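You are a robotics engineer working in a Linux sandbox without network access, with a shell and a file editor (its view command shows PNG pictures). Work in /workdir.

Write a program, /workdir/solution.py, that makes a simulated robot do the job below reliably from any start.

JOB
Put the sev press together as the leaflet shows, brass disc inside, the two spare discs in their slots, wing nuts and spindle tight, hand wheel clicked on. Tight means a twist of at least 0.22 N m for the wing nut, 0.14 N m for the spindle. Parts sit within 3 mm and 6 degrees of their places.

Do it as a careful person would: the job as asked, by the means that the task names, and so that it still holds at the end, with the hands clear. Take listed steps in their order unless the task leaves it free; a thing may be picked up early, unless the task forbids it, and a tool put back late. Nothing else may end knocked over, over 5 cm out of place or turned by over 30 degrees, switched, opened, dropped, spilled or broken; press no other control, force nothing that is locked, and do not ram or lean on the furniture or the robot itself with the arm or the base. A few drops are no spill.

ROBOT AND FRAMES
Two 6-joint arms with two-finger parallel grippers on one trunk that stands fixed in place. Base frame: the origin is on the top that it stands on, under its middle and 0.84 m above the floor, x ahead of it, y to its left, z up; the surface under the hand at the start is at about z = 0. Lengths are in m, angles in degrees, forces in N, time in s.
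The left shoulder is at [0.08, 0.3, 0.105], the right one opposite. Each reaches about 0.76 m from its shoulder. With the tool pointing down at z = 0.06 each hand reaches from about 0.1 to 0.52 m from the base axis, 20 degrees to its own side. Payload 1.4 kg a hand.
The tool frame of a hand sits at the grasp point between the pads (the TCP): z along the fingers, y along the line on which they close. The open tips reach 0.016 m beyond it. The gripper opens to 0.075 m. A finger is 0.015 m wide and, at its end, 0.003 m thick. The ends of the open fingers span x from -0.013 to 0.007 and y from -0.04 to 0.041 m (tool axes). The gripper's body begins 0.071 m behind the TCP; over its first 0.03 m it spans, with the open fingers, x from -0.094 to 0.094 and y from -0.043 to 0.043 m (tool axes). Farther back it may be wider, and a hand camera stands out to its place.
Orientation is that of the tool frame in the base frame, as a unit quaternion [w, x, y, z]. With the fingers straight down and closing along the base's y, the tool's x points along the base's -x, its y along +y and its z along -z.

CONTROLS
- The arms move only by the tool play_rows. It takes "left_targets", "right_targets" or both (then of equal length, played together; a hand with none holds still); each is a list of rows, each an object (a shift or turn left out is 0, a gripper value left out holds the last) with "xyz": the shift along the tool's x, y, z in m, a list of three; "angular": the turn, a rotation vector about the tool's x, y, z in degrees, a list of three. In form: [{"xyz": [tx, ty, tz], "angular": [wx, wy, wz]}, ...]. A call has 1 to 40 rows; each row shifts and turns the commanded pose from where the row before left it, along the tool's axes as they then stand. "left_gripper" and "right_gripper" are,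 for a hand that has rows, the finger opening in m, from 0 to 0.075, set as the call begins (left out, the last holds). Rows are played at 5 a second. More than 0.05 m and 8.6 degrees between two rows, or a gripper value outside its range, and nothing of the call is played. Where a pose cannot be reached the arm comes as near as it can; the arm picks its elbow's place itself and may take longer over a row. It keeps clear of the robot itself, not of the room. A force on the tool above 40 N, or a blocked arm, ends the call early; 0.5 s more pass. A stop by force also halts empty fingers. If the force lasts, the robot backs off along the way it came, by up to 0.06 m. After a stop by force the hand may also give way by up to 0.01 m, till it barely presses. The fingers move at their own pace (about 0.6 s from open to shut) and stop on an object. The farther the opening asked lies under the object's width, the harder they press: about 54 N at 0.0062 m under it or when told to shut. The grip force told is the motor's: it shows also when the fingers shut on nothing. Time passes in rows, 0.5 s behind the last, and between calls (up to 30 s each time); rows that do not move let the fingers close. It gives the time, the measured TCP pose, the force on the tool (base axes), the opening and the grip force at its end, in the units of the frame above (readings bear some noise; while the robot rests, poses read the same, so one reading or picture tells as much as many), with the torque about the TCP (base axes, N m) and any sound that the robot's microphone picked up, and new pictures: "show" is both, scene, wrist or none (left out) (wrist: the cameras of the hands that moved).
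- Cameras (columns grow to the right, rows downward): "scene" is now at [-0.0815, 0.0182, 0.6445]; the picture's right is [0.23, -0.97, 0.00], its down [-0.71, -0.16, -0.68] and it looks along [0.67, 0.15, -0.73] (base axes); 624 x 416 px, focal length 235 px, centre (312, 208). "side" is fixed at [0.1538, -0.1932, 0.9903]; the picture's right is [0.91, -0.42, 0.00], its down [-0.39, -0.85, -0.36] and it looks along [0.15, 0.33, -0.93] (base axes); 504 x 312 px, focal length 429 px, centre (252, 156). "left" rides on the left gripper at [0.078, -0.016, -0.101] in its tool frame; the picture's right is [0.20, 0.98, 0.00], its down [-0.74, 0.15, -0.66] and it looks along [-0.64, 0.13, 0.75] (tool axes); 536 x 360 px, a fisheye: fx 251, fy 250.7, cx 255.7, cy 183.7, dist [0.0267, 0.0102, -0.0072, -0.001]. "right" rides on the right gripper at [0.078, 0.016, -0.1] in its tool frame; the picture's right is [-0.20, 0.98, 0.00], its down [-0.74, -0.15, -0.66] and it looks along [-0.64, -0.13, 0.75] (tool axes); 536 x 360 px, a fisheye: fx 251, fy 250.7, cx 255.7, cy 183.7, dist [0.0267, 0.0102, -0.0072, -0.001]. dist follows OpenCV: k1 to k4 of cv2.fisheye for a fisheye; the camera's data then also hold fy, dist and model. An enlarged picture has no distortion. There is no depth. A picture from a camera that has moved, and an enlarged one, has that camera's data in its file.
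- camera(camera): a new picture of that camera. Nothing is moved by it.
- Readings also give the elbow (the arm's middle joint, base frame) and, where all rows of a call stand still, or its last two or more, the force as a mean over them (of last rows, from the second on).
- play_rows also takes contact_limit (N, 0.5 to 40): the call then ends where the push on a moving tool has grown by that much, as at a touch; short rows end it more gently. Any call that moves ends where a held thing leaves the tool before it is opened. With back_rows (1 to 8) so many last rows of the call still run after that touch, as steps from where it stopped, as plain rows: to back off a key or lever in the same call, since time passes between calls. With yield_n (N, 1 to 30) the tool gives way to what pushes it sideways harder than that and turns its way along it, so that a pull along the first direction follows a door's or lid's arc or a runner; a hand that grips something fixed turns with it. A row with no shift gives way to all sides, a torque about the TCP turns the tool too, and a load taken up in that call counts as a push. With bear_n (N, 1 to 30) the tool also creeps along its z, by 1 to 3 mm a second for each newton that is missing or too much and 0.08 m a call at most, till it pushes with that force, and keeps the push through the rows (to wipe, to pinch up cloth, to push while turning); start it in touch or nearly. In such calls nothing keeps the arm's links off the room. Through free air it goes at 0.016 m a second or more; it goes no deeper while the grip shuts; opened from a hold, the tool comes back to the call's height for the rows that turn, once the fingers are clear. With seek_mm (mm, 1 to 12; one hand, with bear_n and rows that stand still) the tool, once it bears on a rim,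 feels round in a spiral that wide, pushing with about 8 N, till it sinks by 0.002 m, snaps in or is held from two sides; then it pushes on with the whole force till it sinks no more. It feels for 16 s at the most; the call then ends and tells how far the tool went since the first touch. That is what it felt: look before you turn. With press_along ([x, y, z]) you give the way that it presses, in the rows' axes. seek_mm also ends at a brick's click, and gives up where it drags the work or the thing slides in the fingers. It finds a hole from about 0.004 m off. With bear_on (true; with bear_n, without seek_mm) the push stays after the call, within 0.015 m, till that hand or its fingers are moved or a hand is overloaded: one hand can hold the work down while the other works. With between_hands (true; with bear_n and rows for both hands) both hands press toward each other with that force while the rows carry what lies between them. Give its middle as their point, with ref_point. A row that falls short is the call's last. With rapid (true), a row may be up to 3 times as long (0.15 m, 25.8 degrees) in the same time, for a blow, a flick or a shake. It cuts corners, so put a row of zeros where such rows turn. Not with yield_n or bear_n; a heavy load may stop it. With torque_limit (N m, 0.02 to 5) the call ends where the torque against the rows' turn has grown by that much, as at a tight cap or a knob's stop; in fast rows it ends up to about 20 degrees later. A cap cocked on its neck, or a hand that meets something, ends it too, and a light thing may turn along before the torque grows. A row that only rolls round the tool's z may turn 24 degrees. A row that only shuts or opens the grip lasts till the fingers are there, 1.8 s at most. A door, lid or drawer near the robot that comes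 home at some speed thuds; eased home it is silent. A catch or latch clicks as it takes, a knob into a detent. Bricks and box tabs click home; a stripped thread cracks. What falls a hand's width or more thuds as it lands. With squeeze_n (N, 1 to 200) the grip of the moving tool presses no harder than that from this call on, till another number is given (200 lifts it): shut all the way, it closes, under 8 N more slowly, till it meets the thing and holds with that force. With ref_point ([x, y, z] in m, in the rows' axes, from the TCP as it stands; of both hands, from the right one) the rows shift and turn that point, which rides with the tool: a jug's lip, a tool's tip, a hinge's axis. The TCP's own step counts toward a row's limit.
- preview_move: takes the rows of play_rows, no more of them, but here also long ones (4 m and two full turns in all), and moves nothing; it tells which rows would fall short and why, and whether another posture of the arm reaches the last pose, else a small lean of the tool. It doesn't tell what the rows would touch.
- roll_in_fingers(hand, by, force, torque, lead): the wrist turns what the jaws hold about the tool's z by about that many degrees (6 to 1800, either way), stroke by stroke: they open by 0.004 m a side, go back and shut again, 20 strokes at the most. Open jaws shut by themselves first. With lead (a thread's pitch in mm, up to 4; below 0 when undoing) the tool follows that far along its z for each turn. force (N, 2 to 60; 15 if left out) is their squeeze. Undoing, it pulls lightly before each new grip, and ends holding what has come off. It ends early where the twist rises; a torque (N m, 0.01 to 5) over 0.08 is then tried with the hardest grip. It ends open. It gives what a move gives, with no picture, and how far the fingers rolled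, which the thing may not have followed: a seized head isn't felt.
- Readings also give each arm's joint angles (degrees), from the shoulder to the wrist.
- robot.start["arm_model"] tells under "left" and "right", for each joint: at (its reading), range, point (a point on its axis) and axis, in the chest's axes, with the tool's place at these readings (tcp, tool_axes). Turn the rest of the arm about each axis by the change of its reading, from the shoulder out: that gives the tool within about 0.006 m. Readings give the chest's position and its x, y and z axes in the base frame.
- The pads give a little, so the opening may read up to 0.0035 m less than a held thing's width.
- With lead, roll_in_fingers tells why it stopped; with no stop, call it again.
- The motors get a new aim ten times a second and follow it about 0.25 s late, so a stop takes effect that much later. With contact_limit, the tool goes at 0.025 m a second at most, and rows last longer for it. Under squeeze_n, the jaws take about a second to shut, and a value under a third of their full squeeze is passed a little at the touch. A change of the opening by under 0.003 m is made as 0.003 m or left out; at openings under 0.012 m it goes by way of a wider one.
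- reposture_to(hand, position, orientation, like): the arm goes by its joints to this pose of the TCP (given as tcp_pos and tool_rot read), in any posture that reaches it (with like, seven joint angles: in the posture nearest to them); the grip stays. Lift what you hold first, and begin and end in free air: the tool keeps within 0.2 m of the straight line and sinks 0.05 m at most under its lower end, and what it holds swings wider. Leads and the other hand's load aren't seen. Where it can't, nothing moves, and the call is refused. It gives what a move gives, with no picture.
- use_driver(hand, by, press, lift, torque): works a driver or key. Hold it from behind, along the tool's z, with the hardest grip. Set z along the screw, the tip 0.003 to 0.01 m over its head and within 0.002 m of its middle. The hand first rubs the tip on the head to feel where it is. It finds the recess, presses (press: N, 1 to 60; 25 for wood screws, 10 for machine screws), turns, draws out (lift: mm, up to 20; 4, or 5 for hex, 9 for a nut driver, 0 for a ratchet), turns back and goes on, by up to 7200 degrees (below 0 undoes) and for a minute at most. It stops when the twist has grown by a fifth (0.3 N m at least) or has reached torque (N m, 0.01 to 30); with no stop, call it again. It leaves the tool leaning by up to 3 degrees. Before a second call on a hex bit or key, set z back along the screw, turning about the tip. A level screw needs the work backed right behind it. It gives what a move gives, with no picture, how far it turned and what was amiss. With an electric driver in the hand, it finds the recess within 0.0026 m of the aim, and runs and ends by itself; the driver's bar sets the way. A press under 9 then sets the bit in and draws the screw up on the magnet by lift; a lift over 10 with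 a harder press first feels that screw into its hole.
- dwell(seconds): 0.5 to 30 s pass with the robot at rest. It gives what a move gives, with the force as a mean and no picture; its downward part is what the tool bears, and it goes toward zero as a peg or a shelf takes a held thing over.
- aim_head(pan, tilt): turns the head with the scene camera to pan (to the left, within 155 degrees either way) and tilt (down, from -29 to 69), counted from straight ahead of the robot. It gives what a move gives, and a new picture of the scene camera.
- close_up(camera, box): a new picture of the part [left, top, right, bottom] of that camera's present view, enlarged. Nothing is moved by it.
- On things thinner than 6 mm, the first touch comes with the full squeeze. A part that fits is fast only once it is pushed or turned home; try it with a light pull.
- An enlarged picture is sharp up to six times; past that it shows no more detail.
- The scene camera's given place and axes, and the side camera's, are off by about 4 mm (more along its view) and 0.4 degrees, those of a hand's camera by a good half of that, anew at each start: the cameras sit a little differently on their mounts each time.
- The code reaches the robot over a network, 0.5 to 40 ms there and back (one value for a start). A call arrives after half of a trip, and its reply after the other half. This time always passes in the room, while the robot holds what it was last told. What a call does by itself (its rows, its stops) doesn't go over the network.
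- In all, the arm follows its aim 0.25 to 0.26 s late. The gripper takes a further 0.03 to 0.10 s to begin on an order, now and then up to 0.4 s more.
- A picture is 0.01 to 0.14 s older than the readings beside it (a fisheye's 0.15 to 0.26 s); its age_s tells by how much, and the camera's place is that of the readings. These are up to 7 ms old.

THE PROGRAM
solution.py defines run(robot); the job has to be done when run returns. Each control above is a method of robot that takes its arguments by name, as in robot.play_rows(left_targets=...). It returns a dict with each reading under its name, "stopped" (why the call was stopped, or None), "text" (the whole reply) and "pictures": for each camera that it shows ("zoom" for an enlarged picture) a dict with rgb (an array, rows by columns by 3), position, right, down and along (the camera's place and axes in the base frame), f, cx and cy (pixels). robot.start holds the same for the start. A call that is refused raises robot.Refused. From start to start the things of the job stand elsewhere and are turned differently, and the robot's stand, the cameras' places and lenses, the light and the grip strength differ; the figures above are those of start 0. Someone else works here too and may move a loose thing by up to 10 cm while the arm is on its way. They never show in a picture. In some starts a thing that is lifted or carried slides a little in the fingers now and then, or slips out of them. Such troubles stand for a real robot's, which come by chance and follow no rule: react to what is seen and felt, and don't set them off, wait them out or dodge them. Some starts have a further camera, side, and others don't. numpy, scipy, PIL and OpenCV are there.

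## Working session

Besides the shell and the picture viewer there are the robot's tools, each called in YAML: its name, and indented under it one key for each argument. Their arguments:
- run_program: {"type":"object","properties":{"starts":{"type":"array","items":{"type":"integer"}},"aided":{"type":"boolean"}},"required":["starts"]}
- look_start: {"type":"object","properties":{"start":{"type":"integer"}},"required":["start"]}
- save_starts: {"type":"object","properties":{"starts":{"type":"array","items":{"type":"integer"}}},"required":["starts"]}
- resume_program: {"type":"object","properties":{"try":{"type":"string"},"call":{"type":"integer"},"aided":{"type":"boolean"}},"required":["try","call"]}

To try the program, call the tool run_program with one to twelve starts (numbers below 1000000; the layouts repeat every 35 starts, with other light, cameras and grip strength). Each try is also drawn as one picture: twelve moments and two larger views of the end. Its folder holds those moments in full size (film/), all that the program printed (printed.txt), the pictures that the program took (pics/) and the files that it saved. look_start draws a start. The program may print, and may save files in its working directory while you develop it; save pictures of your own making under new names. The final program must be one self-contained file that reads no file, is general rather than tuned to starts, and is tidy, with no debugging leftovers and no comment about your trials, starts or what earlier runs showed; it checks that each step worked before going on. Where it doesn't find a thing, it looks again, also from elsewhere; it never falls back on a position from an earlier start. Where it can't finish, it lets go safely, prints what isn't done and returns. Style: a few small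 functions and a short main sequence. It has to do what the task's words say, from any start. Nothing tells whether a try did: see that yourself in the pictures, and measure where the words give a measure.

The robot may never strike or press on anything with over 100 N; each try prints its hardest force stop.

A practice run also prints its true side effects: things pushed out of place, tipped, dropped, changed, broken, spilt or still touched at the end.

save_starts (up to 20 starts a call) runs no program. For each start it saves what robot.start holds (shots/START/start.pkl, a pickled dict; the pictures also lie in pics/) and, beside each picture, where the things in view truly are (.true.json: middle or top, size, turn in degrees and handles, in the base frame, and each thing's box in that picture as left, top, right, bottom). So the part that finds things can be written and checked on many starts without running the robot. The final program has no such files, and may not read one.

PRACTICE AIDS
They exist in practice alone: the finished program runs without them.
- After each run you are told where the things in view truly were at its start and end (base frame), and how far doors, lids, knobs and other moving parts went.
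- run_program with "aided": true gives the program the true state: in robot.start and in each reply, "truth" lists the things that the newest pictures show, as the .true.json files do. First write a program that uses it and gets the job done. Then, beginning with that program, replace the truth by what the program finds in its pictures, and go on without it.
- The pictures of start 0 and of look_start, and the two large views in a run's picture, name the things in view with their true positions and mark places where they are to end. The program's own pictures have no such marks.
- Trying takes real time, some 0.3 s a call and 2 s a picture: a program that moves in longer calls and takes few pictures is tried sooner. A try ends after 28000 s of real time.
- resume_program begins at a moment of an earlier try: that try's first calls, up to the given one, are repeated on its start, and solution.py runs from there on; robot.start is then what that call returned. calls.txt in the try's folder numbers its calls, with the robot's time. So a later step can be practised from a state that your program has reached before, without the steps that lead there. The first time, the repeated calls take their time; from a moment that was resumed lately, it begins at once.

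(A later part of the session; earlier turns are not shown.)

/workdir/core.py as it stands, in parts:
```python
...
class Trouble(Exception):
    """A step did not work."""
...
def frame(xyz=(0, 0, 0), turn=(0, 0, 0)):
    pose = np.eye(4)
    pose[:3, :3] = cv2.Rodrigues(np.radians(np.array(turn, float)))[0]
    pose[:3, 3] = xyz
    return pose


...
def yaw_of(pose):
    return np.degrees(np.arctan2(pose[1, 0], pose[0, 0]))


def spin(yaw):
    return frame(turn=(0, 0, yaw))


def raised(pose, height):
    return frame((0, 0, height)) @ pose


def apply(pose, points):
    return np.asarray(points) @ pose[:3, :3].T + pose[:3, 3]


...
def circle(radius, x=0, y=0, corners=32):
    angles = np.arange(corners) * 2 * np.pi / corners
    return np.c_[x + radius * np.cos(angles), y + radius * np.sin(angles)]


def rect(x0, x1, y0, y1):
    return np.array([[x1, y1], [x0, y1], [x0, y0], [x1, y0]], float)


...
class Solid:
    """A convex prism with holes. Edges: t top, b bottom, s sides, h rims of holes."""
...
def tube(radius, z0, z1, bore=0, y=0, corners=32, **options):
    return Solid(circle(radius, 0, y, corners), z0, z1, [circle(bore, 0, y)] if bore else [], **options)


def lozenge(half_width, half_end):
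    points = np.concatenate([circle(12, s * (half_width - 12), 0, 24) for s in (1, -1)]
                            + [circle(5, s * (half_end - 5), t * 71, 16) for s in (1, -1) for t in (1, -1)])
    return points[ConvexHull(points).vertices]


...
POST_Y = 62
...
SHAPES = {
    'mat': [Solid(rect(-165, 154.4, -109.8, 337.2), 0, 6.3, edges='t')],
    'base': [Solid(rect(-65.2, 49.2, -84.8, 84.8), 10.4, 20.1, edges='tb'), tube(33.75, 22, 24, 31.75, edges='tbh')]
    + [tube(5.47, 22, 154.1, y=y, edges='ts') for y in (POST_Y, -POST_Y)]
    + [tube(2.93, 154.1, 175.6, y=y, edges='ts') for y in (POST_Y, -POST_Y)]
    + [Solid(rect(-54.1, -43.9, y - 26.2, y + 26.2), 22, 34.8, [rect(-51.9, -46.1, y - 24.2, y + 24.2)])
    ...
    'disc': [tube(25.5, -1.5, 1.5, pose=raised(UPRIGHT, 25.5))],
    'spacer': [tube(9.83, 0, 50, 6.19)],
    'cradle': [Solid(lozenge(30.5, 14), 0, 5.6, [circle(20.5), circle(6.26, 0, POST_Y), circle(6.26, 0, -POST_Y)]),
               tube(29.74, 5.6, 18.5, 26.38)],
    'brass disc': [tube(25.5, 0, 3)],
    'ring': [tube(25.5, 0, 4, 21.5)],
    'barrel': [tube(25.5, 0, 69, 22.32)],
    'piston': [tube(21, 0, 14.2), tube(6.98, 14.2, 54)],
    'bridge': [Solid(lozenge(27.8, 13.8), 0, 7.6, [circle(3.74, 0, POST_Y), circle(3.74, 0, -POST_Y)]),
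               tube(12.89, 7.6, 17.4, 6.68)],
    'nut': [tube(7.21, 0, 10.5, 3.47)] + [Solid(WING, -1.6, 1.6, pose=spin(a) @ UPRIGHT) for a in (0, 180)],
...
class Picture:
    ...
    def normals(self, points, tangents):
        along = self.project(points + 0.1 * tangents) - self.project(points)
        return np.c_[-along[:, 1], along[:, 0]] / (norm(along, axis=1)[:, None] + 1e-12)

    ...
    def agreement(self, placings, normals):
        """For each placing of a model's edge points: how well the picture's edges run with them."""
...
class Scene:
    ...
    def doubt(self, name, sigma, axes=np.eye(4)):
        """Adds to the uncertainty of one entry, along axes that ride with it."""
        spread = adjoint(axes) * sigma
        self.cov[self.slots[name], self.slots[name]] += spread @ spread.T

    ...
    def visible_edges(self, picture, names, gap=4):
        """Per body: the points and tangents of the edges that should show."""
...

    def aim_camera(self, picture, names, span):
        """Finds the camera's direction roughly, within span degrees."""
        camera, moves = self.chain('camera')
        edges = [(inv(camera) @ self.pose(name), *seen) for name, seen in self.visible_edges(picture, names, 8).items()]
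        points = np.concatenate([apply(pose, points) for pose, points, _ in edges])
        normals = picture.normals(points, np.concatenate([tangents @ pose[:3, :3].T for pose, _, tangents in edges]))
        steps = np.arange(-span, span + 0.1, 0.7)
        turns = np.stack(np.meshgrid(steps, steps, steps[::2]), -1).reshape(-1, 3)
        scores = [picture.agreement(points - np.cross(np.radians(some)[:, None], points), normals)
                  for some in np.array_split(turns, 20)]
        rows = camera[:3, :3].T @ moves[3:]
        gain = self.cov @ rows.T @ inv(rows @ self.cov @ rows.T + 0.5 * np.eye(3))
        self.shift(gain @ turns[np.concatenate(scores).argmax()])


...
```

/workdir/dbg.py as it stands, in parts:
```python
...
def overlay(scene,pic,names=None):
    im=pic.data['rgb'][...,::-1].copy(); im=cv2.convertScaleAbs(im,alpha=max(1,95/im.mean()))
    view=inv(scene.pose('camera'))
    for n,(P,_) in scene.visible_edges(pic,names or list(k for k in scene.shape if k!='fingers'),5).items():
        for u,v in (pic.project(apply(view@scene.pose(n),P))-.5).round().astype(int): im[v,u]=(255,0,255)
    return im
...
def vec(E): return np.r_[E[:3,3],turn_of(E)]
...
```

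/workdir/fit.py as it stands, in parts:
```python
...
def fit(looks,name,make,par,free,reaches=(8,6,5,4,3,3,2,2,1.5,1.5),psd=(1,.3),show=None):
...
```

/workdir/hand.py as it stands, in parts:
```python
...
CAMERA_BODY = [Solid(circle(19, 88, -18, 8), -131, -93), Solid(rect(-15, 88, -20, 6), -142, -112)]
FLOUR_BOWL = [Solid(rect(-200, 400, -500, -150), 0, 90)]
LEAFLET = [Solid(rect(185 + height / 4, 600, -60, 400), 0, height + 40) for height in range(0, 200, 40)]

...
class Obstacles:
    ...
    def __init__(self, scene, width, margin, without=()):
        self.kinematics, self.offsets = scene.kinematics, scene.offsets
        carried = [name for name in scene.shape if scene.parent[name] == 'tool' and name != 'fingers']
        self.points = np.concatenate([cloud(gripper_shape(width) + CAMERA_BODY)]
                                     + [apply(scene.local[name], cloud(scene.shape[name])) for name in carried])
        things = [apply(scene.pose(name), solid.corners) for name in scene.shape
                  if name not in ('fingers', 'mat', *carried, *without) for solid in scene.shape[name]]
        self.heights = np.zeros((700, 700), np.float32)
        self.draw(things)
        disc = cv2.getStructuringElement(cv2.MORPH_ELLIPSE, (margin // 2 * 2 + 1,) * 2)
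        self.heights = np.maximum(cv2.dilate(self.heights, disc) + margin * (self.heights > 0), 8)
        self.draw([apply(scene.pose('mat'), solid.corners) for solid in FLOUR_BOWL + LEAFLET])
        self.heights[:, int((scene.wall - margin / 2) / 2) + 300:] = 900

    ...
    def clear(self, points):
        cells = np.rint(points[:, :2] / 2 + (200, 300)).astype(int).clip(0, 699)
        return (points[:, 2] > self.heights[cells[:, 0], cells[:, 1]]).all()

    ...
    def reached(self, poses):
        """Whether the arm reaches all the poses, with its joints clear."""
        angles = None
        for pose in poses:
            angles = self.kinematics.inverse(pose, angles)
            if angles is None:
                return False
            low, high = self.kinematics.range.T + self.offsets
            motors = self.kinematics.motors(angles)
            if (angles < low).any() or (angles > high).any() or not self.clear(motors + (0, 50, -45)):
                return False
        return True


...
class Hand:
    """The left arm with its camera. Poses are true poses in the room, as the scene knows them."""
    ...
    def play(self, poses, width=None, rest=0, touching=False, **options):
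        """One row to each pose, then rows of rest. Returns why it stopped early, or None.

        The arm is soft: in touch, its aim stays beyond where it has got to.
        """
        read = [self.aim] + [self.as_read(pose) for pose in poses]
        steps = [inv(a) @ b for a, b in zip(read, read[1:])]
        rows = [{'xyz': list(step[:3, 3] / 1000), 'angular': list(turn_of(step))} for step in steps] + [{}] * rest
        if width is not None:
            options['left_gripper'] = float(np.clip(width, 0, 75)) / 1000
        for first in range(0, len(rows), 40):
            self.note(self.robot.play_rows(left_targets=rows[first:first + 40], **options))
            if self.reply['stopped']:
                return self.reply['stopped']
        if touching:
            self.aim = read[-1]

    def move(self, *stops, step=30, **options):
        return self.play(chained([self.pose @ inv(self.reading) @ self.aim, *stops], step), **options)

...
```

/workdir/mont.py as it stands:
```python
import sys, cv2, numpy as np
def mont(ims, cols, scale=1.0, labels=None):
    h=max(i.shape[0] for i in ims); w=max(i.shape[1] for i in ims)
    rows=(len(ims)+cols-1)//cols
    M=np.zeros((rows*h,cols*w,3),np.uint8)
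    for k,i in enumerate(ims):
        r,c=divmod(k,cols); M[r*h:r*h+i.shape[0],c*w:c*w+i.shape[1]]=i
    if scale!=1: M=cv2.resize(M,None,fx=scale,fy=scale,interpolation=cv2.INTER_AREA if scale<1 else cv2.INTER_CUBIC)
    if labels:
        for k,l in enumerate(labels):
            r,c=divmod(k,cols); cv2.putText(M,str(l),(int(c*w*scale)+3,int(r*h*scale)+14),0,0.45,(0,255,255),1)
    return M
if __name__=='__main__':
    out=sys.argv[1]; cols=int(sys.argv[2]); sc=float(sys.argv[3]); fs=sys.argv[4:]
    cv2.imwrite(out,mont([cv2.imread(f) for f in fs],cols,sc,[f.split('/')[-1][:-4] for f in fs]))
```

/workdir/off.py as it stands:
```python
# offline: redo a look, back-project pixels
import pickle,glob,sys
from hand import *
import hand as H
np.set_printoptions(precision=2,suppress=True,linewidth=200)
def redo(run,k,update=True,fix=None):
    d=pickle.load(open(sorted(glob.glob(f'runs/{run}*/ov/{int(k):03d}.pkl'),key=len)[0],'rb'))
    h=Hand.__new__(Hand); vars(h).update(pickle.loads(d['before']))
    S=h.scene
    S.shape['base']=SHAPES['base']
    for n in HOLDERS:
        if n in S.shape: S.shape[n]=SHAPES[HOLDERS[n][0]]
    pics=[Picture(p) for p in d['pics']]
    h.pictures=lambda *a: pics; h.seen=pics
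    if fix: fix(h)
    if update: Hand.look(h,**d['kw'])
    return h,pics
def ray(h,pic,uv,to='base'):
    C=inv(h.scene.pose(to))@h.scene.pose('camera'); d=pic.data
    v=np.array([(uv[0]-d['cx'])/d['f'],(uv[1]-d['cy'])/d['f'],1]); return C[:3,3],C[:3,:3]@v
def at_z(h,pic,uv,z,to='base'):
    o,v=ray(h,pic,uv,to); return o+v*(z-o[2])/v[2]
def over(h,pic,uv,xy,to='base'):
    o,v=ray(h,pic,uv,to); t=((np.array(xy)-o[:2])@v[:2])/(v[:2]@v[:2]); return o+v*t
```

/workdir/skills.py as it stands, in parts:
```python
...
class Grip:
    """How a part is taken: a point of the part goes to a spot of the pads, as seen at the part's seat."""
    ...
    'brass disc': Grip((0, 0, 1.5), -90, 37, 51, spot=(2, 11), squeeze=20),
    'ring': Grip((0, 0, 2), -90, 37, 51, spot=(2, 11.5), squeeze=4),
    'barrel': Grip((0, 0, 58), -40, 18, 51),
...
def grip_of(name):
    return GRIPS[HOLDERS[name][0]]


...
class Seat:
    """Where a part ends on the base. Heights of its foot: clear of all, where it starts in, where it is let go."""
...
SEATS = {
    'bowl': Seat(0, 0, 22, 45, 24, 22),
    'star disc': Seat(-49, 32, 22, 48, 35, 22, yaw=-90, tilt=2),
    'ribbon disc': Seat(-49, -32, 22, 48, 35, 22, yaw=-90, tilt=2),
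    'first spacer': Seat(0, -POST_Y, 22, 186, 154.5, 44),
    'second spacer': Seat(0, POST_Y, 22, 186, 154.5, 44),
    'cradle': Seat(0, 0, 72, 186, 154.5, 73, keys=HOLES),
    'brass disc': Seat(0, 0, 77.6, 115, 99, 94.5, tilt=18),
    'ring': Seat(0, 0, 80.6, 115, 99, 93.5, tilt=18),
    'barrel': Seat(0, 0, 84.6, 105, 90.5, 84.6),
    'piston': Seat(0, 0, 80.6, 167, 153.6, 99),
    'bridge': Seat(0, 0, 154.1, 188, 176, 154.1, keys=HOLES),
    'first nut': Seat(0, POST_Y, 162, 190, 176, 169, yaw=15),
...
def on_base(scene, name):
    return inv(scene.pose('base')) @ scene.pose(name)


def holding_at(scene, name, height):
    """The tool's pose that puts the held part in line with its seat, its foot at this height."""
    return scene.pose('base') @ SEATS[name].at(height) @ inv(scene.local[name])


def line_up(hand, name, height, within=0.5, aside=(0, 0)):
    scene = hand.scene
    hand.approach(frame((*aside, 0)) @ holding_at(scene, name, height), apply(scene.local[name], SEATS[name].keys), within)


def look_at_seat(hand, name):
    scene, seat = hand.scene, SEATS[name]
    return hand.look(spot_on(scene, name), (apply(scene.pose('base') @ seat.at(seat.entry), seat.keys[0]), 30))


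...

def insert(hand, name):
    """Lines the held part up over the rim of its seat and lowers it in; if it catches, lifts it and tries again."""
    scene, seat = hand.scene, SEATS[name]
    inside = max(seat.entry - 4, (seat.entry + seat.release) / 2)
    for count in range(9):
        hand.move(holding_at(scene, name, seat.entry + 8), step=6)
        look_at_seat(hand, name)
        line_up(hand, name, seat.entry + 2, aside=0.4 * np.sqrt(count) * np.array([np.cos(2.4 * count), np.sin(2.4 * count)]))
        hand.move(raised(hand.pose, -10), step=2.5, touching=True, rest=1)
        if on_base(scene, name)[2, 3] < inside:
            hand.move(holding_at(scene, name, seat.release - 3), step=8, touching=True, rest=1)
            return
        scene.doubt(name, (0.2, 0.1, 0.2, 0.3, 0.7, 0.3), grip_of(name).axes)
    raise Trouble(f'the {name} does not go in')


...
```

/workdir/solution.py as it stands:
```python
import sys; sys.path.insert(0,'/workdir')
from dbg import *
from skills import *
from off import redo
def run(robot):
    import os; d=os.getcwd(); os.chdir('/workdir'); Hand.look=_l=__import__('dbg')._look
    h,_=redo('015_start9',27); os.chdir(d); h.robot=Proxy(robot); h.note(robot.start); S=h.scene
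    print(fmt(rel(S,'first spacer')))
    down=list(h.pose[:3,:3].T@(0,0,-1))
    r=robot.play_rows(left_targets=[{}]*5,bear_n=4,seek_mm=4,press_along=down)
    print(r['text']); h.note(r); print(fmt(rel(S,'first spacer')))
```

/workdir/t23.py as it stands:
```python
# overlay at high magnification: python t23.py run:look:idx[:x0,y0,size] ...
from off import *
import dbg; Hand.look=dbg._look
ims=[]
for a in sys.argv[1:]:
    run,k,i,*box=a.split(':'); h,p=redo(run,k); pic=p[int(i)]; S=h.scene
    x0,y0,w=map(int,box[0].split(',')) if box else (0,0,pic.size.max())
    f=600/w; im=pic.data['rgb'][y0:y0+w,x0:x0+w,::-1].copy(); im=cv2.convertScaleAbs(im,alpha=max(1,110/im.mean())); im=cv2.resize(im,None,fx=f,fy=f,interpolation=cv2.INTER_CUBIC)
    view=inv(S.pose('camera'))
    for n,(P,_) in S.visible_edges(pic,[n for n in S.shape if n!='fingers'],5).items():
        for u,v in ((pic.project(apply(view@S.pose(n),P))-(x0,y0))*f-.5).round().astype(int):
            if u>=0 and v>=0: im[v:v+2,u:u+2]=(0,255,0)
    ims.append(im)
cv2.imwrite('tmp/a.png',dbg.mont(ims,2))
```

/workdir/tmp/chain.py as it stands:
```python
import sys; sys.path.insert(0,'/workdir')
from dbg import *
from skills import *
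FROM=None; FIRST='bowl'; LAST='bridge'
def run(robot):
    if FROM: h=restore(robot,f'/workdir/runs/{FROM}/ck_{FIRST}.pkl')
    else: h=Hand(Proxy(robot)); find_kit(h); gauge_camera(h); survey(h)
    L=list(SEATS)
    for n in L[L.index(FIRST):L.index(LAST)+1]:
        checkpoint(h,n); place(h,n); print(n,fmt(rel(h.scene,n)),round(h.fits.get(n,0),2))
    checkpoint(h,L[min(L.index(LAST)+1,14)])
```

```bash
cd /workdir; cp tmp/chain.py solution.py; cat > t24.py <<'E'
from off import *
import dbg,time; Hand.look=dbg._look
from skills import *
def hunt(S,pic,name,axes,pivots,shifts):
    pose=inv(S.pose('camera'))@S.pose(name)@axes
    P,T=S.visible_edges(pic,[name],3*pic.focal/250)[name]; P=apply(inv(axes),P); T=T@axes[:3,:3]
    N=pic.normals(apply(pose,P),T@pose[:3,:3].T)
    return np.array([pic.agreement(apply(pose@frame(turn=(0,a,0)),P)+(shifts@pose[:3,:3].T)[:,None],N) for a in pivots])
for a in sys.argv[1:]:
    run,k,name=a.split(':'); h,p=redo(run,k); S=h.scene; g=grip_of(name)
    piv=np.arange(-10,10.1,.5); sh=np.mgrid[-3:3.1:.4,:1,-3:3.1:.4].reshape(3,-1).T
    tot=0
    for pic in p[:2]:
        t=time.time(); sc=hunt(S,pic,name,g.axes,piv,sh); tot=tot+sc; i,j=np.unravel_index(sc.argmax(),sc.shape); print(a,'f%d'%pic.focal,piv[i],sh[j],sc.max().round(2),'now',sc[20,len(sh)//2].round(2),round(time.time()-t,2),end=' | ')
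    i,j=np.unravel_index(tot.argmax(),sc.shape); print('sum',piv[i],sh[j])
E
python t24.py "015_start9:25:first spacer" "015_start9:26:first spacer" "015_start9:27:first spacer" "015_start9:30:first spacer" "014_start9:32:second spacer" "014_start9:33:second spacer" "014_start5:26:first spacer" "014_start5:27:first spacer"; grep -B1 -A14 "===== first spacer" runs/015_start12/trace.txt | grep look | cut -c1-150;  grep "look.*inhand" runs/015_start12/trace.txt | cut -c1-150
```

```text
015_start9:25:first spacer f251 -1.5 [ 1.4  0.  -0.6] 0.82 now 0.45 0.1 | 015_start9:25:first spacer f926 0.5 [ 1.4  0.  -0.6] 0.91 now 0.35 0.07 | sum 0.0 [ 1.4  0.  -0.6]
015_start9:26:first spacer f251 -0.5 [ 1.8  0.  -0.6] 0.61 now 0.28 0.1 | 015_start9:26:first spacer f926 -1.0 [ 2.2  0.  -0.6] 0.76 now 0.35 0.08 | sum -1.0 [ 2.2  0.  -0.6]
015_start9:27:first spacer f251 -3.5 [ 3.   0.  -0.6] 0.58 now 0.2 0.1 | 015_start9:27:first spacer f926 -1.5 [ 1.4  0.  -0.2] 0.76 now 0.3 0.07 | sum -1.5 [ 2.6  0.  -0.6]
015_start9:30:first spacer f251 -5.0 [ 3.  0. -1.] 0.57 now 0.15 0.1 | 015_start9:30:first spacer f918 -2.0 [ 1.4  0.  -0.2] 0.77 now 0.3 0.07 | sum -1.5 [ 2.6  0.  -0.6]
014_start9:32:second spacer f251 1.5 [ 3.   0.  -1.4] 0.76 now 0.46 0.1 | 014_start9:32:second spacer f921 1.5 [ 2.2  0.  -1. ] 0.85 now 0.34 0.07 | sum 1.5 [ 3.   0.  -1.4]
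014_start9:33:second spacer f251 0.5 [ 3.   0.  -1.4] 0.71 now 0.35 0.09 | 014_start9:33:second spacer f930 1.0 [ 2.2  0.  -1. ] 0.82 now 0.26 0.07 | sum 1.5 [ 3.   0.  -1.4]
014_start5:26:first spacer f251 -1.5 [ 2.2  0.  -1.4] 0.72 now 0.3 0.1 | 014_start5:26:first spacer f875 0.0 [ 0.6  0.  -0.2] 0.84 now 0.41 0.07 | sum 0.0 [ 1.4  0.  -0.6]
014_start5:27:first spacer f251 -2.0 [ 1.4  0.  -1. ] 0.7 now 0.25 0.09 | 014_start5:27:first spacer f883 0.5 [ 1.8  0.  -0.6] 0.84 now 0.31 0.07 | sum 0.0 [ 1.4  0.  -0.6]
   look 22 ribbon disc fit 0.73 base 0.74 at [-49.6 -31.2 21.9 -2.3 -0.3 -89.3] 
   look 23 first spacer fit 0.80 base 0.65 at [-35.9 244.9 7.9 0.0 -0.1 29.4] 
   look 24 first spacer fit 0.73 base 0.64 at [-36.0 244.9 7.9 0.0 -0.1 29.2] 
   look 25 first spacer fit 0.79 base 0.72 at [-36.0 244.4 8.2 0.9 -0.1 29.0] inhand [-0.0 -0.0 -1.2 -0.8 -0.1 0.3]
   look 26 first spacer fit 0.65 base 0.83 at [-1.0 -59.4 187.5 1.2 -0.0 0.1] inhand [-0.0 -0.1 -1.2 -0.8 0.3 0.4]
   look 7 bowl fit 0.51 base 0.00 at [-119.5 297.3 7.6 -0.5 0.5 138.3] inhand [-0.4 -0.3 0.9 1.4 -0.6 2.0]
   look 8 bowl fit 0.61 base 0.70 at [-3.2 -3.9 49.6 -0.5 -0.8 -0.4] inhand [-0.7 -0.6 1.6 0.8 -1.0 2.2]
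   look 9 bowl fit 0.60 base 0.67 at [-0.3 1.3 32.3 -0.0 -0.2 0.2] inhand [-0.7 -0.7 1.7 0.8 -1.0 2.4]
   look 13 star disc fit 0.74 base 0.71 at [38.6 134.7 8.2 0.2 -0.1 1.8] inhand [-0.1 0.1 -1.0 -0.1 -0.2 -0.9]
   look 14 star disc fit 0.65 base 0.75 at [-48.8 30.8 51.5 0.9 -2.3 -89.5] inhand [-0.6 0.1 -1.3 0.2 -0.8 -0.8]
   look 15 star disc fit 0.66 base 0.74 at [-49.2 32.2 42.8 1.4 -1.4 -90.2] inhand [-0.7 0.1 -1.3 0.2 -0.9 -0.8]
   look 19 ribbon disc fit 0.75 base 0.63 at [38.6 174.6 7.9 0.1 0.2 1.3] inhand [0.3 0.1 -0.1 -0.1 0.4 -1.0]
   look 20 ribbon disc fit 0.72 base 0.78 at [-48.2 -33.4 50.0 0.6 -2.4 -89.7] inhand [-0.8 0.1 -0.6 0.2 -0.9 -0.7]
   look 21 ribbon disc fit 0.71 base 0.74 at [-49.2 -32.7 43.6 1.4 -1.7 -90.3] inhand [-0.8 0.1 -0.6 0.2 -0.9 -0.6]
   look 25 first spacer fit 0.79 base 0.72 at [-36.0 244.4 8.2 0.9 -0.1 29.0] inhand [-0.0 -0.0 -1.2 -0.8 -0.1 0.3]
   look 26 first spacer fit 0.65 base 0.83 at [-1.0 -59.4 187.5 1.2 -0.0 0.1] inhand [-0.0 -0.1 -1.2 -0.8 0.3 0.4]
   look 27 first spacer fit 0.66 base 0.84 at [0.7 -62.5 163.8 0.3 0.0 -0.1] inhand [0.1 -0.1 -1.2 -0.8 0.3 0.5]
   look 28 first spacer fit 0.68 base 0.82 at [-1.2 -61.3 163.0 -0.0 -0.3 -0.1] inhand [0.1 -0.1 -1.3 -0.8 0.4 0.5]
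   look 29 first spacer fit 0.67 base 0.82 at [-0.0 -61.7 162.2 -0.1 -0.2 -0.1] inhand [0.2 -0.2 -1.3 -0.7 0.4 0.5]
   look 30 first spacer fit 0.66 base 0.81 at [-0.0 -62.0 161.0 -0.2 -0.3 0.4] inhand [0.1 -0.2 -1.4 -0.7 0.3 0.5]
   look 31 first spacer fit 0.68 base 0.83 at [1.4 -62.1 162.3 0.1 -0.3 -0.0] inhand [-0.0 -0.2 -1.3 -0.8 -0.1 0.6]
   look 35 second spacer fit 0.77 base 0.00 at [-35.2 298.8 8.1 0.1 -1.0 100.2] inhand [-1.2 -0.2 -0.2 0.4 -0.2 0.0]
   look 36 second spacer fit 0.72 base 0.84 at [-1.9 61.9 186.8 0.4 -1.1 0.4] inhand [-1.6 -0.2 -0.1 0.3 -0.7 0.1]
   look 37 second spacer fit 0.71 base 0.86 at [-1.2 62.0 161.6 -0.1 -0.1 -0.3] inhand [-1.5 -0.2 -0.3 0.2 -0.9 0.1]
   look 41 cradle fit 0.80 base 0.65 at [115.4 234.9 16.5 -0.0 -1.3 1.1] inhand [-0.8 -0.3 0.7 -1.0 -0.5 -0.9]
   look 42 cradle fit 0.77 base 0.77 at [-0.9 2.9 186.9 1.0 -0.4 0.6] inhand [-0.8 -0.4 0.6 -1.2 -0.4 -1.0]
   look 43 cradle fit 0.78 base 0.74 at [-0.2 -0.2 161.9 0.0 -0.0 -0.1] inhand [-0.8 -0.5 0.6 -1.3 -0.5 -1.0]
   look 47 brass disc fit 0.94 base 0.00 at [38.2 304.0 15.2 -0.0 1.7 170.2] inhand [-0.1 -0.0 0.7 -0.0 1.1 -0.4]
   look 48 brass disc fit 0.95 base 0.80 at [-0.5 1.3 118.4 17.8 -0.5 -0.2] inhand [-0.3 0.1 0.9 -0.1 1.1 -0.4]
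   look 49 brass disc fit 0.96 base 0.80 at [0.1 0.6 103.9 18.1 0.3 0.0] inhand [-0.3 0.1 0.9 -0.1 1.1 -0.4]
   look 50 brass disc fit 0.95 base 0.77 at [-0.3 1.0 94.3 18.1 0.4 0.2] inhand [-0.2 0.1 0.9 -0.1 1.1 -0.5]
   look 54 ring fit 0.61 base 0.00 at [36.4 234.1 15.4 -1.1 1.0 130.5] inhand [-1.4 -0.2 -1.4 0.7 0.6 -1.4]
   look 55 ring fit 0.18 base 0.70 at [0.2 0.6 115.7 18.4 -0.3 0.6] inhand [-1.2 -0.2 -1.2 0.7 0.6 -1.3]
   look 56 ring fit 0.15 base 0.62 at [0.2 -0.8 104.3 18.0 -0.2 -0.5] inhand [-1.2 -0.2 -1.2 0.7 0.6 -1.3]
   look 57 ring fit 0.16 base 0.65 at [1.1 0.1 93.6 17.9 -0.5 -0.2] inhand [-1.3 -0.2 -1.2 0.6 0.6 -1.4]
   look 61 barrel fit 0.76 base 0.67 at [-119.7 195.1 8.1 -0.0 0.0 37.4] inhand [0.1 0.2 -0.9 0.1 -0.1 0.1]
   look 62 barrel fit 0.85 base 0.59 at [-2.1 5.1 105.4 1.3 0.6 0.4] inhand [0.2 0.2 -1.1 0.1 -0.2 -0.2]
   look 63 barrel fit 0.86 base 0.58 at [1.0 0.5 97.0 0.3 0.3 0.2] inhand [0.2 0.2 -1.1 -0.0 -0.2 -0.4]
   look 67 piston fit 0.77 base 0.69 at [-126.5 118.3 7.5 -0.1 -0.0 40.0] inhand [13.9 -0.2 30.5 -0.0 0.6 -0.2]
   look 68 piston fit 0.12 base 0.69 at [1.5 -0.4 167.6 0.1 -0.2 0.3] inhand [13.3 -0.2 30.3 -0.0 0.1 -0.2]
   look 69 piston fit 0.10 base 0.75 at [-0.7 -0.6 161.5 0.1 0.1 -0.3] inhand [13.3 -0.2 30.3 -0.1 0.1 -0.2]
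   look 73 bridge fit 0.85 base 0.75 at [114.9 5.6 15.8 0.2 -0.3 -0.0] inhand [-0.9 0.1 -1.5 -0.2 -0.0 0.2]
   look 74 bridge fit 0.81 base 0.76 at [-1.0 -0.6 190.6 0.6 -0.0 0.1] inhand [-0.8 0.1 -1.5 -0.3 -0.1 0.3]
   look 75 bridge fit 0.82 base 0.71 at [1.0 1.4 183.8 0.2 0.2 0.1] inhand [-0.8 0.1 -1.5 -0.3 -0.1 0.3]
```

```bash
cd /workdir; sed -i 's/-3:3.1:.4,:1,-3:3.1:.4/-3.2:3.3:.4,:1,-3.2:3.3:.4/' t24.py; python t24.py "015_start9:23:first spacer" "015_start9:24:first spacer" "015_start9:25:first spacer" "015_start9:26:first spacer"; python t23.py 015_start9:24:1 015_start9:25:1
```

```text
015_start9:23:first spacer f251 0.0 [ 1.6  0.  -1.2] 0.83 now 0.81 0.11 | 015_start9:23:first spacer f905 -1.0 [0. 0. 0.] 0.88 now 0.86 0.08 | sum -1.0 [0. 0. 0.]
015_start9:24:first spacer f251 0.5 [ 3.2  0.  -1.2] 0.82 now 0.8 0.12 | 015_start9:24:first spacer f926 0.5 [ 1.6  0.  -0.4] 0.86 now 0.83 0.09 | sum 0.5 [ 1.2  0.  -0.4]
015_start9:25:first spacer f251 -1.0 [ 2.   0.  -0.8] 0.82 now 0.76 0.1 | 015_start9:25:first spacer f926 0.5 [ 1.2  0.  -0.4] 0.92 now 0.88 0.07 | sum 0.5 [ 1.2  0.  -0.4]
015_start9:26:first spacer f251 -2.0 [ 2.4  0.  -0.8] 0.61 now 0.52 0.11 | 015_start9:26:first spacer f926 -1.0 [ 1.6  0.  -0.4] 0.76 now 0.72 0.08 | sum -1.0 [ 1.6  0.  -0.4]
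```

View /workdir/tmp/a.png

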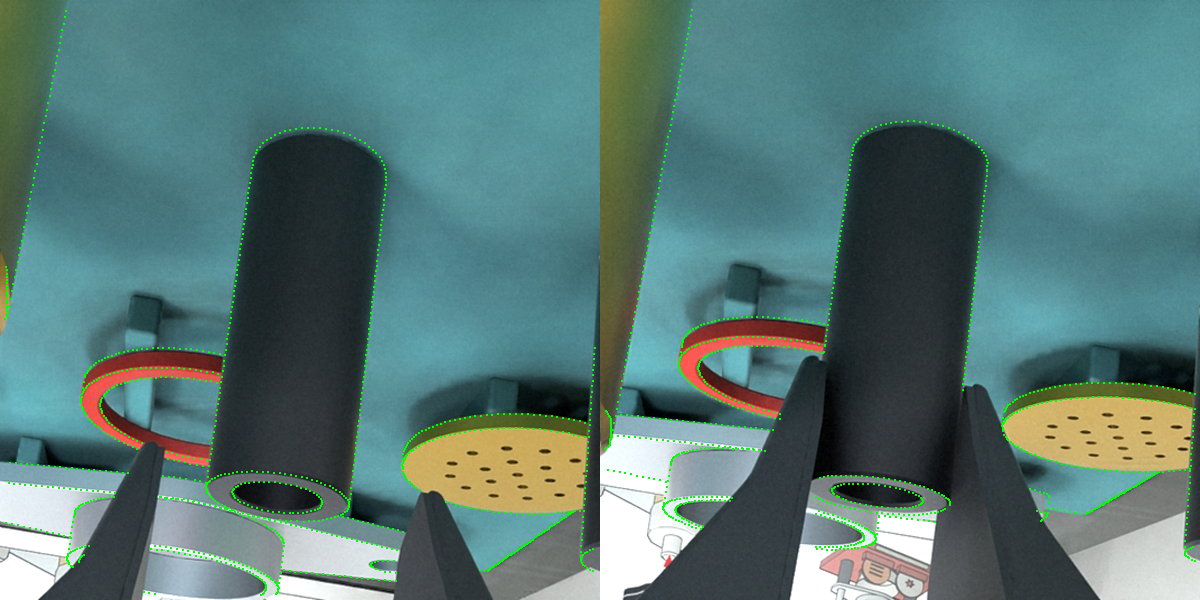

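```bash
cd /workdir; cat > t25.py <<'E'
from fit import *
import dbg; Hand.look=dbg._look
def make(r,b,z0,z1): return [tube(r,z0,z1,b)]
par=dict(r=9.83,b=6.19,z0=0,z1=50)
fit([('015_start9',k) for k in (23,24,25)]+[('015_start12',k) for k in (23,24,25,32)]+[('015_start1',k) for k in (23,24,25,28)],'first spacer',make,par,['r','b','z0','z1'],reaches=(6,5,4,3,3,2,2,1.5,1.5),psd=(.5,.5),show=[(1,1),(2,1),(6,1),(4,1)])
E
python t25.py
```

```text
fit 0.813 r=9.88(0.01) b=6.13(0.03) z0=0.93(0.19) z1=50.03(0.16)
  pose change [ 0.44 -0.19 -0.09] [-0.15 -0.34 -0.01]
  pose change [ 0.19 -0.13 -0.1 ] [ 0.14  0.64 -0.03]
  pose change [ 0.01  0.03 -0.22] [ 0.32  0.48 -0.01]
  pose change [ 0.2  -0.1   0.19] [-0.22 -0.45 -0.  ]
  pose change [-0.08  0.    0.15] [ 0.12  0.41 -0.  ]
  pose change [-0.16  0.16 -0.07] [ 0.39  0.07 -0.01]
  pose change [-0.11  0.03 -0.1 ] [ 0.08  0.25 -0.03]
  pose change [ 0.14 -0.11  0.15] [-0.25 -0.37  0.01]
  pose change [-0.29  0.1   0.29] [0.01 0.23 0.04]
  pose change [-0.29  0.14 -0.06] [0.19 0.23 0.02]
  pose change [-0.06  0.04 -0.12] [0.11 0.22 0.01]
```

View /workdir/tmp/a.png

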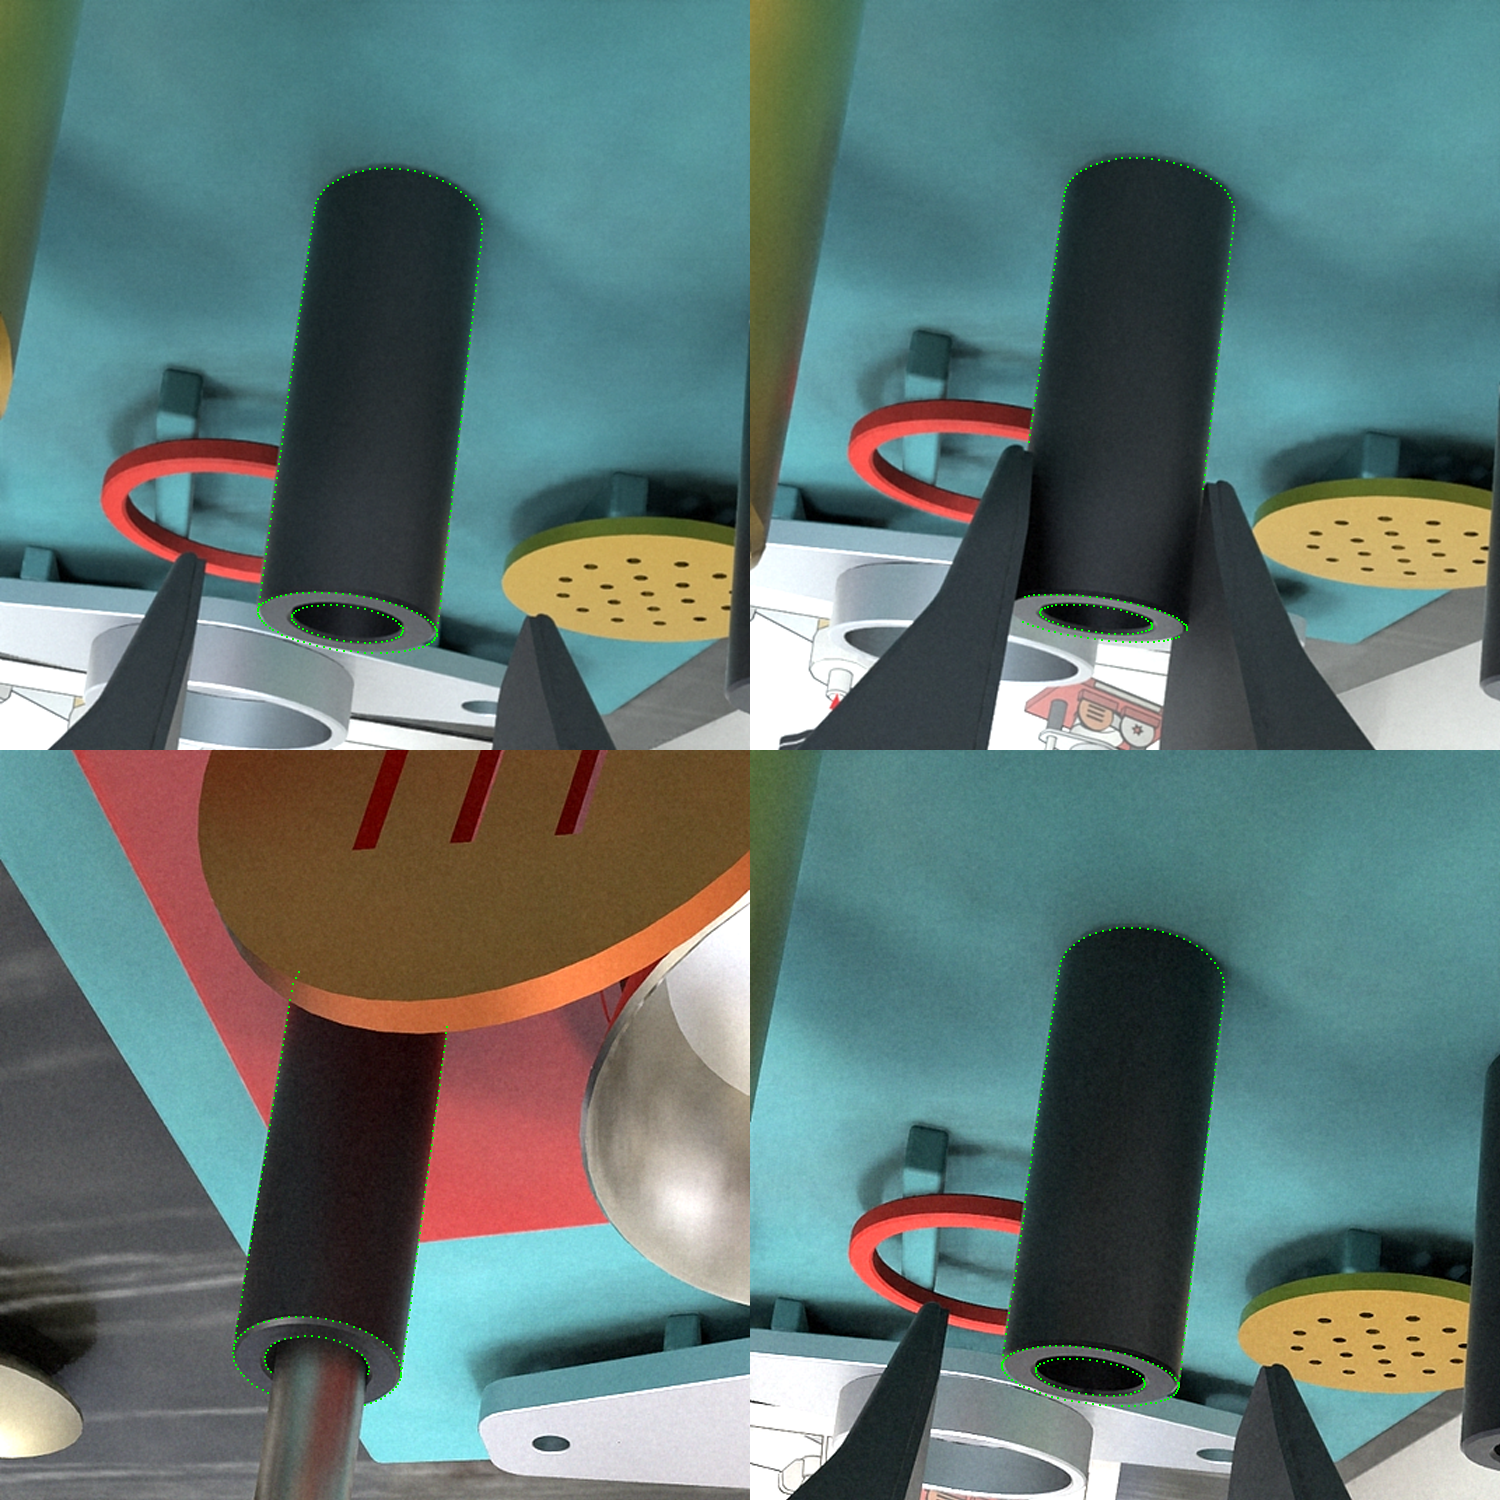

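```bash
cd /workdir; for r in 015_start12 015_start1; do grep "   look" runs/$r/trace.txt | awk '{printf "%s:%s%s ", $2,$3,($0~/inhand/?"*":"")} END{print ""}'; done; cat > t25.py <<'E'
from fit import *
import dbg,re,io,contextlib; Hand.look=dbg._look
def looks(name,n=99,runs=('015_start12','015_start1')):
    return [(r,int(m.group(1))) for r in runs for m in list(re.finditer(r'look (\d+) '+name+' fit (0.[4-9])',open(f'runs/{r}/trace.txt').read()))[:n]]
def go(name,make,par,**k):
    s=io.StringIO()
    with contextlib.redirect_stdout(s): fit(k.pop('L',None) or looks(name),name,make,par,list(par),reaches=(5,4,3,3,2,2,1.5,1.5),psd=(.4,.4),**k)
    print(name,s.getvalue().split('\n')[0],flush=True)
if __name__=='__main__':
    go('barrel',lambda r,b,z0,z1:[tube(r,z0,z1,b)],dict(r=25.5,b=22.32,z0=0,z1=69))
    go('brass disc',lambda r,z0,z1:[tube(r,z0,z1)],dict(r=25.5,z0=0,z1=3))
    go('ring',lambda r,b,z0,z1:[tube(r,z0,z1,b)],dict(r=25.5,b=21.5,z0=0,z1=4))
    go('piston',lambda r,s,z0,z1,z2:[tube(r,z0,z1),tube(s,z1,z2)],dict(r=21,s=6.98,z0=0,z1=14.2,z2=54))
    go('cradle',lambda w,e,z0,z1,h,r,b,z2,o:[Solid(lozenge(w,e),z0,z1,[circle(o),circle(h,0,62),circle(h,0,-62)]),tube(r,z1,z2,b)],dict(w=30.5,e=14,z0=0,z1=5.6,h=6.26,r=29.74,b=26.38,z2=18.5,o=20.5))
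    go('bridge',lambda w,e,z0,z1,h,r,b,z2:[Solid(lozenge(w,e),z0,z1,[circle(h,0,62),circle(h,0,-62)]),tube(r,z1,z2,b)],dict(w=27.8,e=13.8,z0=0,z1=7.6,h=3.74,r=12.89,b=6.68,z2=17.4))
    go('star disc',lambda r,t:[tube(r,-t,t,pose=raised(UPRIGHT,25.5))],dict(r=25.5,t=1.5))
E
python t25.py
```

```text
5:bowl 6:bowl 7:bowl* 8:bowl* 9:bowl* 10:bowl 11:star 12:star 13:star* 14:star* 15:star* 16:star 17:ribbon 18:ribbon 19:ribbon* 20:ribbon* 21:ribbon* 22:ribbon 23:first 24:first 25:first* 26:first* 27:first* 28:first* 29:first* 30:first* 31:first* 32:first 33:second 34:second 35:second* 36:second* 37:second* 38:second 39:cradle 40:cradle 41:cradle* 42:cradle* 43:cradle* 44:cradle 45:brass 46:brass 47:brass* 48:brass* 49:brass* 50:brass* 51:brass 52:ring 53:ring 54:ring* 55:ring* 56:ring* 57:ring* 58:ring 59:barrel 60:barrel 61:barrel* 62:barrel* 63:barrel* 64:barrel 65:piston 66:piston 67:piston* 68:piston* 69:piston* 70:piston 71:bridge 72:bridge 73:bridge* 74:bridge* 75:bridge* 76:bridge 
5:bowl 6:bowl 7:bowl* 8:bowl* 9:bowl* 10:bowl 11:star 12:star 13:star* 14:star* 15:star* 16:star 17:ribbon 18:ribbon 19:ribbon* 20:ribbon* 21:ribbon* 22:ribbon 23:first 24:first 25:first* 26:first* 27:first* 28:first 29:second 30:second 31:second* 32:second* 33:second* 34:second 35:cradle 36:cradle 37:cradle* 38:cradle* 39:cradle* 40:cradle 41:brass 42:brass 43:brass* 44:brass* 45:brass* 46:brass* 47:brass 48:ring 49:ring 50:ring* 51:ring* 52:ring* 53:ring* 54:ring 55:barrel 56:barrel 57:barrel* 58:barrel* 59:barrel* 60:barrel 61:piston 62:piston 63:piston* 64:piston* 65:piston* 66:piston 67:bridge 68:bridge 69:bridge* 70:bridge* 71:bridge* 72:bridge 
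barrel fit 0.798 r=25.48(0.03) b=22.19(0.03) z0=-0.05(0.19) z1=69.07(0.14)
brass disc fit 0.935 r=25.41(0.03) z0=-0.09(0.12) z1=2.94(0.12)
ring fit 0.855 r=25.52(0.04) b=21.36(0.04) z0=0.91(0.18) z1=3.96(0.18)
piston fit 0.806 r=20.95(0.03) s=7.03(0.02) z0=1.31(0.24) z1=14.12(0.23) z2=53.85(0.21)
cradle fit 0.808 w=31.09(0.05) e=14.17(0.03) z0=0.18(0.12) z1=5.66(0.12) h=6.31(0.02) r=29.76(0.03) b=26.41(0.03) z2=18.47(0.12) o=20.06(0.06)
bridge fit 0.813 w=27.85(0.03) e=13.92(0.00) z0=-0.03(0.13) z1=7.45(0.12) h=3.84(0.02) r=12.59(0.03) b=6.72(0.04) z2=17.56(0.12)
star disc fit 0.668 r=26.25(0.04) t=1.51(0.01)
```

```bash
cd /workdir; python - <<'E'
s=open('core.py').read()
s=s.replace("tube(9.83, 0, 50, 6.19)","tube(9.88, 0.9, 50, 6.15)")
s=s.replace("Solid(lozenge(30.5, 14), 0, 5.6, [circle(20.5), circle(6.26, 0, POST_Y), circle(6.26, 0, -POST_Y)]),\n               tube(29.74, 5.6, 18.5, 26.38)]","Solid(lozenge(31.1, 14.2), 0.2, 5.6, [circle(20.1), circle(6.3, 0, POST_Y), circle(6.3, 0, -POST_Y)]),\n               tube(29.76, 5.6, 18.5, 26.4)]")
s=s.replace("'brass disc': [tube(25.5, 0, 3)]","'brass disc': [tube(25.42, 0, 3)]").replace("tube(25.5, 0, 4, 21.5)","tube(25.5, 0, 3, 21.4)").replace("tube(25.5, 0, 69, 22.32)","tube(25.48, 0, 69, 22.2)")
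s=s.replace("[tube(21, 0, 14.2), tube(6.98, 14.2, 54)]","[tube(20.95, 1.2, 14.1), tube(7.02, 14.1, 53.9)]")
s=s.replace("Solid(lozenge(27.8, 13.8), 0, 7.6, [circle(3.74, 0, POST_Y), circle(3.74, 0, -POST_Y)]),\n               tube(12.89, 7.6, 17.4, 6.68)]","Solid(lozenge(27.85, 13.9), 0, 7.5, [circle(3.8, 0, POST_Y), circle(3.8, 0, -POST_Y)]),\n               tube(12.65, 7.5, 17.5, 6.7)]")
s=s.replace('''    def aim_camera(self''','''    def hunt(self, pictures, name, axes, span, swing):
        """Tries a body at shifts along x and z and swings about y of some axes. Returns the gain and the best move."""
        pose = inv(self.pose('camera')) @ self.pose(name) @ axes
        shifts = np.mgrid[-span:span:17j, :1, -span:span:17j].reshape(3, -1).T
        swings = np.linspace(-swing, swing, 25)
        scores = np.zeros((len(swings), len(shifts)))
        for picture in pictures:
            for points, tangents in self.visible_edges(picture, [name], picture.focal / 80).values():
                points = apply(inv(axes), points)
                normals = picture.normals(apply(pose, points), tangents @ (pose @ inv(axes))[:3, :3].T)
                scores += [picture.agreement(apply(pose @ frame(turn=(0, angle, 0)), points)
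                                             + (shifts @ pose[:3, :3].T)[:, None], normals) for angle in swings]
        i, j = np.unravel_index(scores.argmax(), scores.shape)
        gain = (scores[i, j] - np.median(scores[12, len(shifts) // 2])) / len(pictures)
        return gain, axes @ frame(shifts[j], (0, swings[i], 0)) @ inv(axes)

    def aim_camera(self''').replace("np.median(scores[12, len(shifts) // 2])","scores[12, len(shifts) // 2]")
open('core.py','w').write(s)
s=open('hand.py').read()
s=s.replace("""LEAFLET = [""","""RAILS = [Solid(rect(4, 70, y - 4.5, y + 4.5), 0, 17) for y in (222, 248, 292, 318)]
LEAFLET = [""")
s=s.replace("FLOUR_BOWL + LEAFLET]","FLOUR_BOWL + RAILS + LEAFLET]")
s=s.replace("""            if (angles < low).any() or (angles > high).any() or not self.clear(motors + (0, 50, -45)):
""","""            if ((angles < low).any() or (angles > high).any() or not self.clear(motors + (0, 50, -45))
                    or norm(apply(pose, CAMERA_BODY[0].centre) - self.kinematics.points[1]) < 80):
""")
s=s.replace("""            if self.reply['stopped']:
                return self.reply['stopped']
""","""            if self.reply['stopped'] or 'out of reach' in self.reply['text']:
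                return self.reply['stopped'] or 'out of reach'
""")
open('hand.py','w').write(s)
s=open('skills.py').read()
s=s.replace("Grip((0, 0, 2), -90, 37, 51, spot=(2, 11.5), squeeze=4)","Grip((0, 0, 1.5), -90, 37, 51, spot=(2, 11), squeeze=5)")
s=s.replace("'ring': Seat(0, 0, 80.6, 115, 99, 93.5, tilt=18)","'ring': Seat(0, 0, 80.6, 115, 99, 94.5, tilt=18)").replace("Seat(0, 0, 84.6, 105, 90.5, 84.6)","Seat(0, 0, 83.7, 105, 90.5, 83.7)")
s=s.replace("22, 186, 154.5, 44)","22, 186, 155, 44)").replace("72, 186, 154.5, 73","72, 186, 155, 73").replace("Seat(0, 0, 154.1, 188, 176, 154.1,","Seat(0, 0, 155, 188, 176.5, 155,").replace("80.6, 167, 153.6, 99","80.6, 167, 153, 99")
a=s.index("def insert"); b=s.index("def dip")
s=s[:a]+'''def press_in(hand, name, direction):
    """Presses the lined-up part down; if it catches on the rim, slides it to and fro there. Whether it went in."""
    scene, seat, start = hand.scene, SEATS[name], hand.pose
    side = apply(spin(direction), (5, 0, 0))
    sweep = [frame(k * side) @ raised(start, -6) for k in (0, -1, 1, 0)]
    for stops in ([], sweep):
        hand.move(*stops, raised(start, -12), step=2, touching=True, rest=1)
        if on_base(scene, name)[2, 3] < max(seat.entry - 4, (seat.entry + seat.release) / 2):
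            return True
    return False


def insert(hand, name):
    """Lines the held part up over the rim of its seat and lowers it in; if it catches, lifts it and tries again."""
    scene, seat, grip = hand.scene, SEATS[name], grip_of(name)
    for count in range(10):
        hand.move(holding_at(scene, name, seat.entry + 8), step=6)
        look_at_seat(hand, name)
        line_up(hand, name, seat.entry + 2, aside=apply(spin(137 * count), (0.5 * np.sqrt(count), 0, 0))[:2])
        if press_in(hand, name, yaw_of(scene.pose(name) @ grip.axes) + 60 * count):
            hand.move(holding_at(scene, name, seat.release - 3), step=8, touching=True, rest=1)
            return
        scene.doubt(name, (0.2, 0.1, 0.2, 0.3, 0.7, 0.3), grip.axes)
    raise Trouble(f'the {name} does not go in')


'''+s[b:]
open('skills.py','w').write(s)
E
python - <<'E'
from off import *
import dbg; Hand.look=dbg._look
from skills import *
h,p=redo('015_start1',41)
# rails under ring/brass: draw
import dbg
h.scene.shape['mat']=SHAPES['mat']+[Solid(rect(6.8,66.8,y-3,y+3),8,16) for y in (222,248,292,318)]
h2,p2=redo('015_start1',48); h2.scene.shape['mat']=h.scene.shape['mat']
cv2.imwrite('tmp/a.png',dbg.mont([dbg.overlay(h.scene,p[1]),dbg.overlay(h2.scene,p2[1])],2))
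for run,k,n in [('015_start9',25,'first spacer'),('015_start9',27,'first spacer'),('014_start5',27,'first spacer'),('015_start12',8,'bowl'),('014_start12',8,'bowl'),('015_start12',42,'cradle'),('015_start12',14,'star disc')]:
    h,p=redo(run,k); g,m=h.scene.hunt(p[:2],n,grip_of(n).axes,4,8); print(run,k,n,round(h.fits[n],2),round(g,2),dbg.vec(inv(grip_of(n).axes)@m@grip_of(n).axes))
E
```

```text
015_start9 25 first spacer 0.83 0.03 [ 1.   -0.   -0.5   0.    0.67 -0.  ]
015_start9 27 first spacer 0.74 0.04 [ 2.    0.   -0.5  -0.   -1.33 -0.  ]
014_start5 27 first spacer 0.71 0.07 [ 2. -0. -1. -0.  2. -0.]
015_start12 8 bowl 0.61 0.01 [-0.    0.   -0.5   0.    0.67 -0.  ]
014_start12 8 bowl 0.3 0.41 [ 4.  0. -1.  0.  4. -0.]
015_start12 42 cradle 0.79 0.0 [ 0.5 -0.  -0.5  0.   0.   0. ]
015_start12 14 star disc 0.65 0.12 [2.5  0.   1.5  0.   3.33 0.  ]
```

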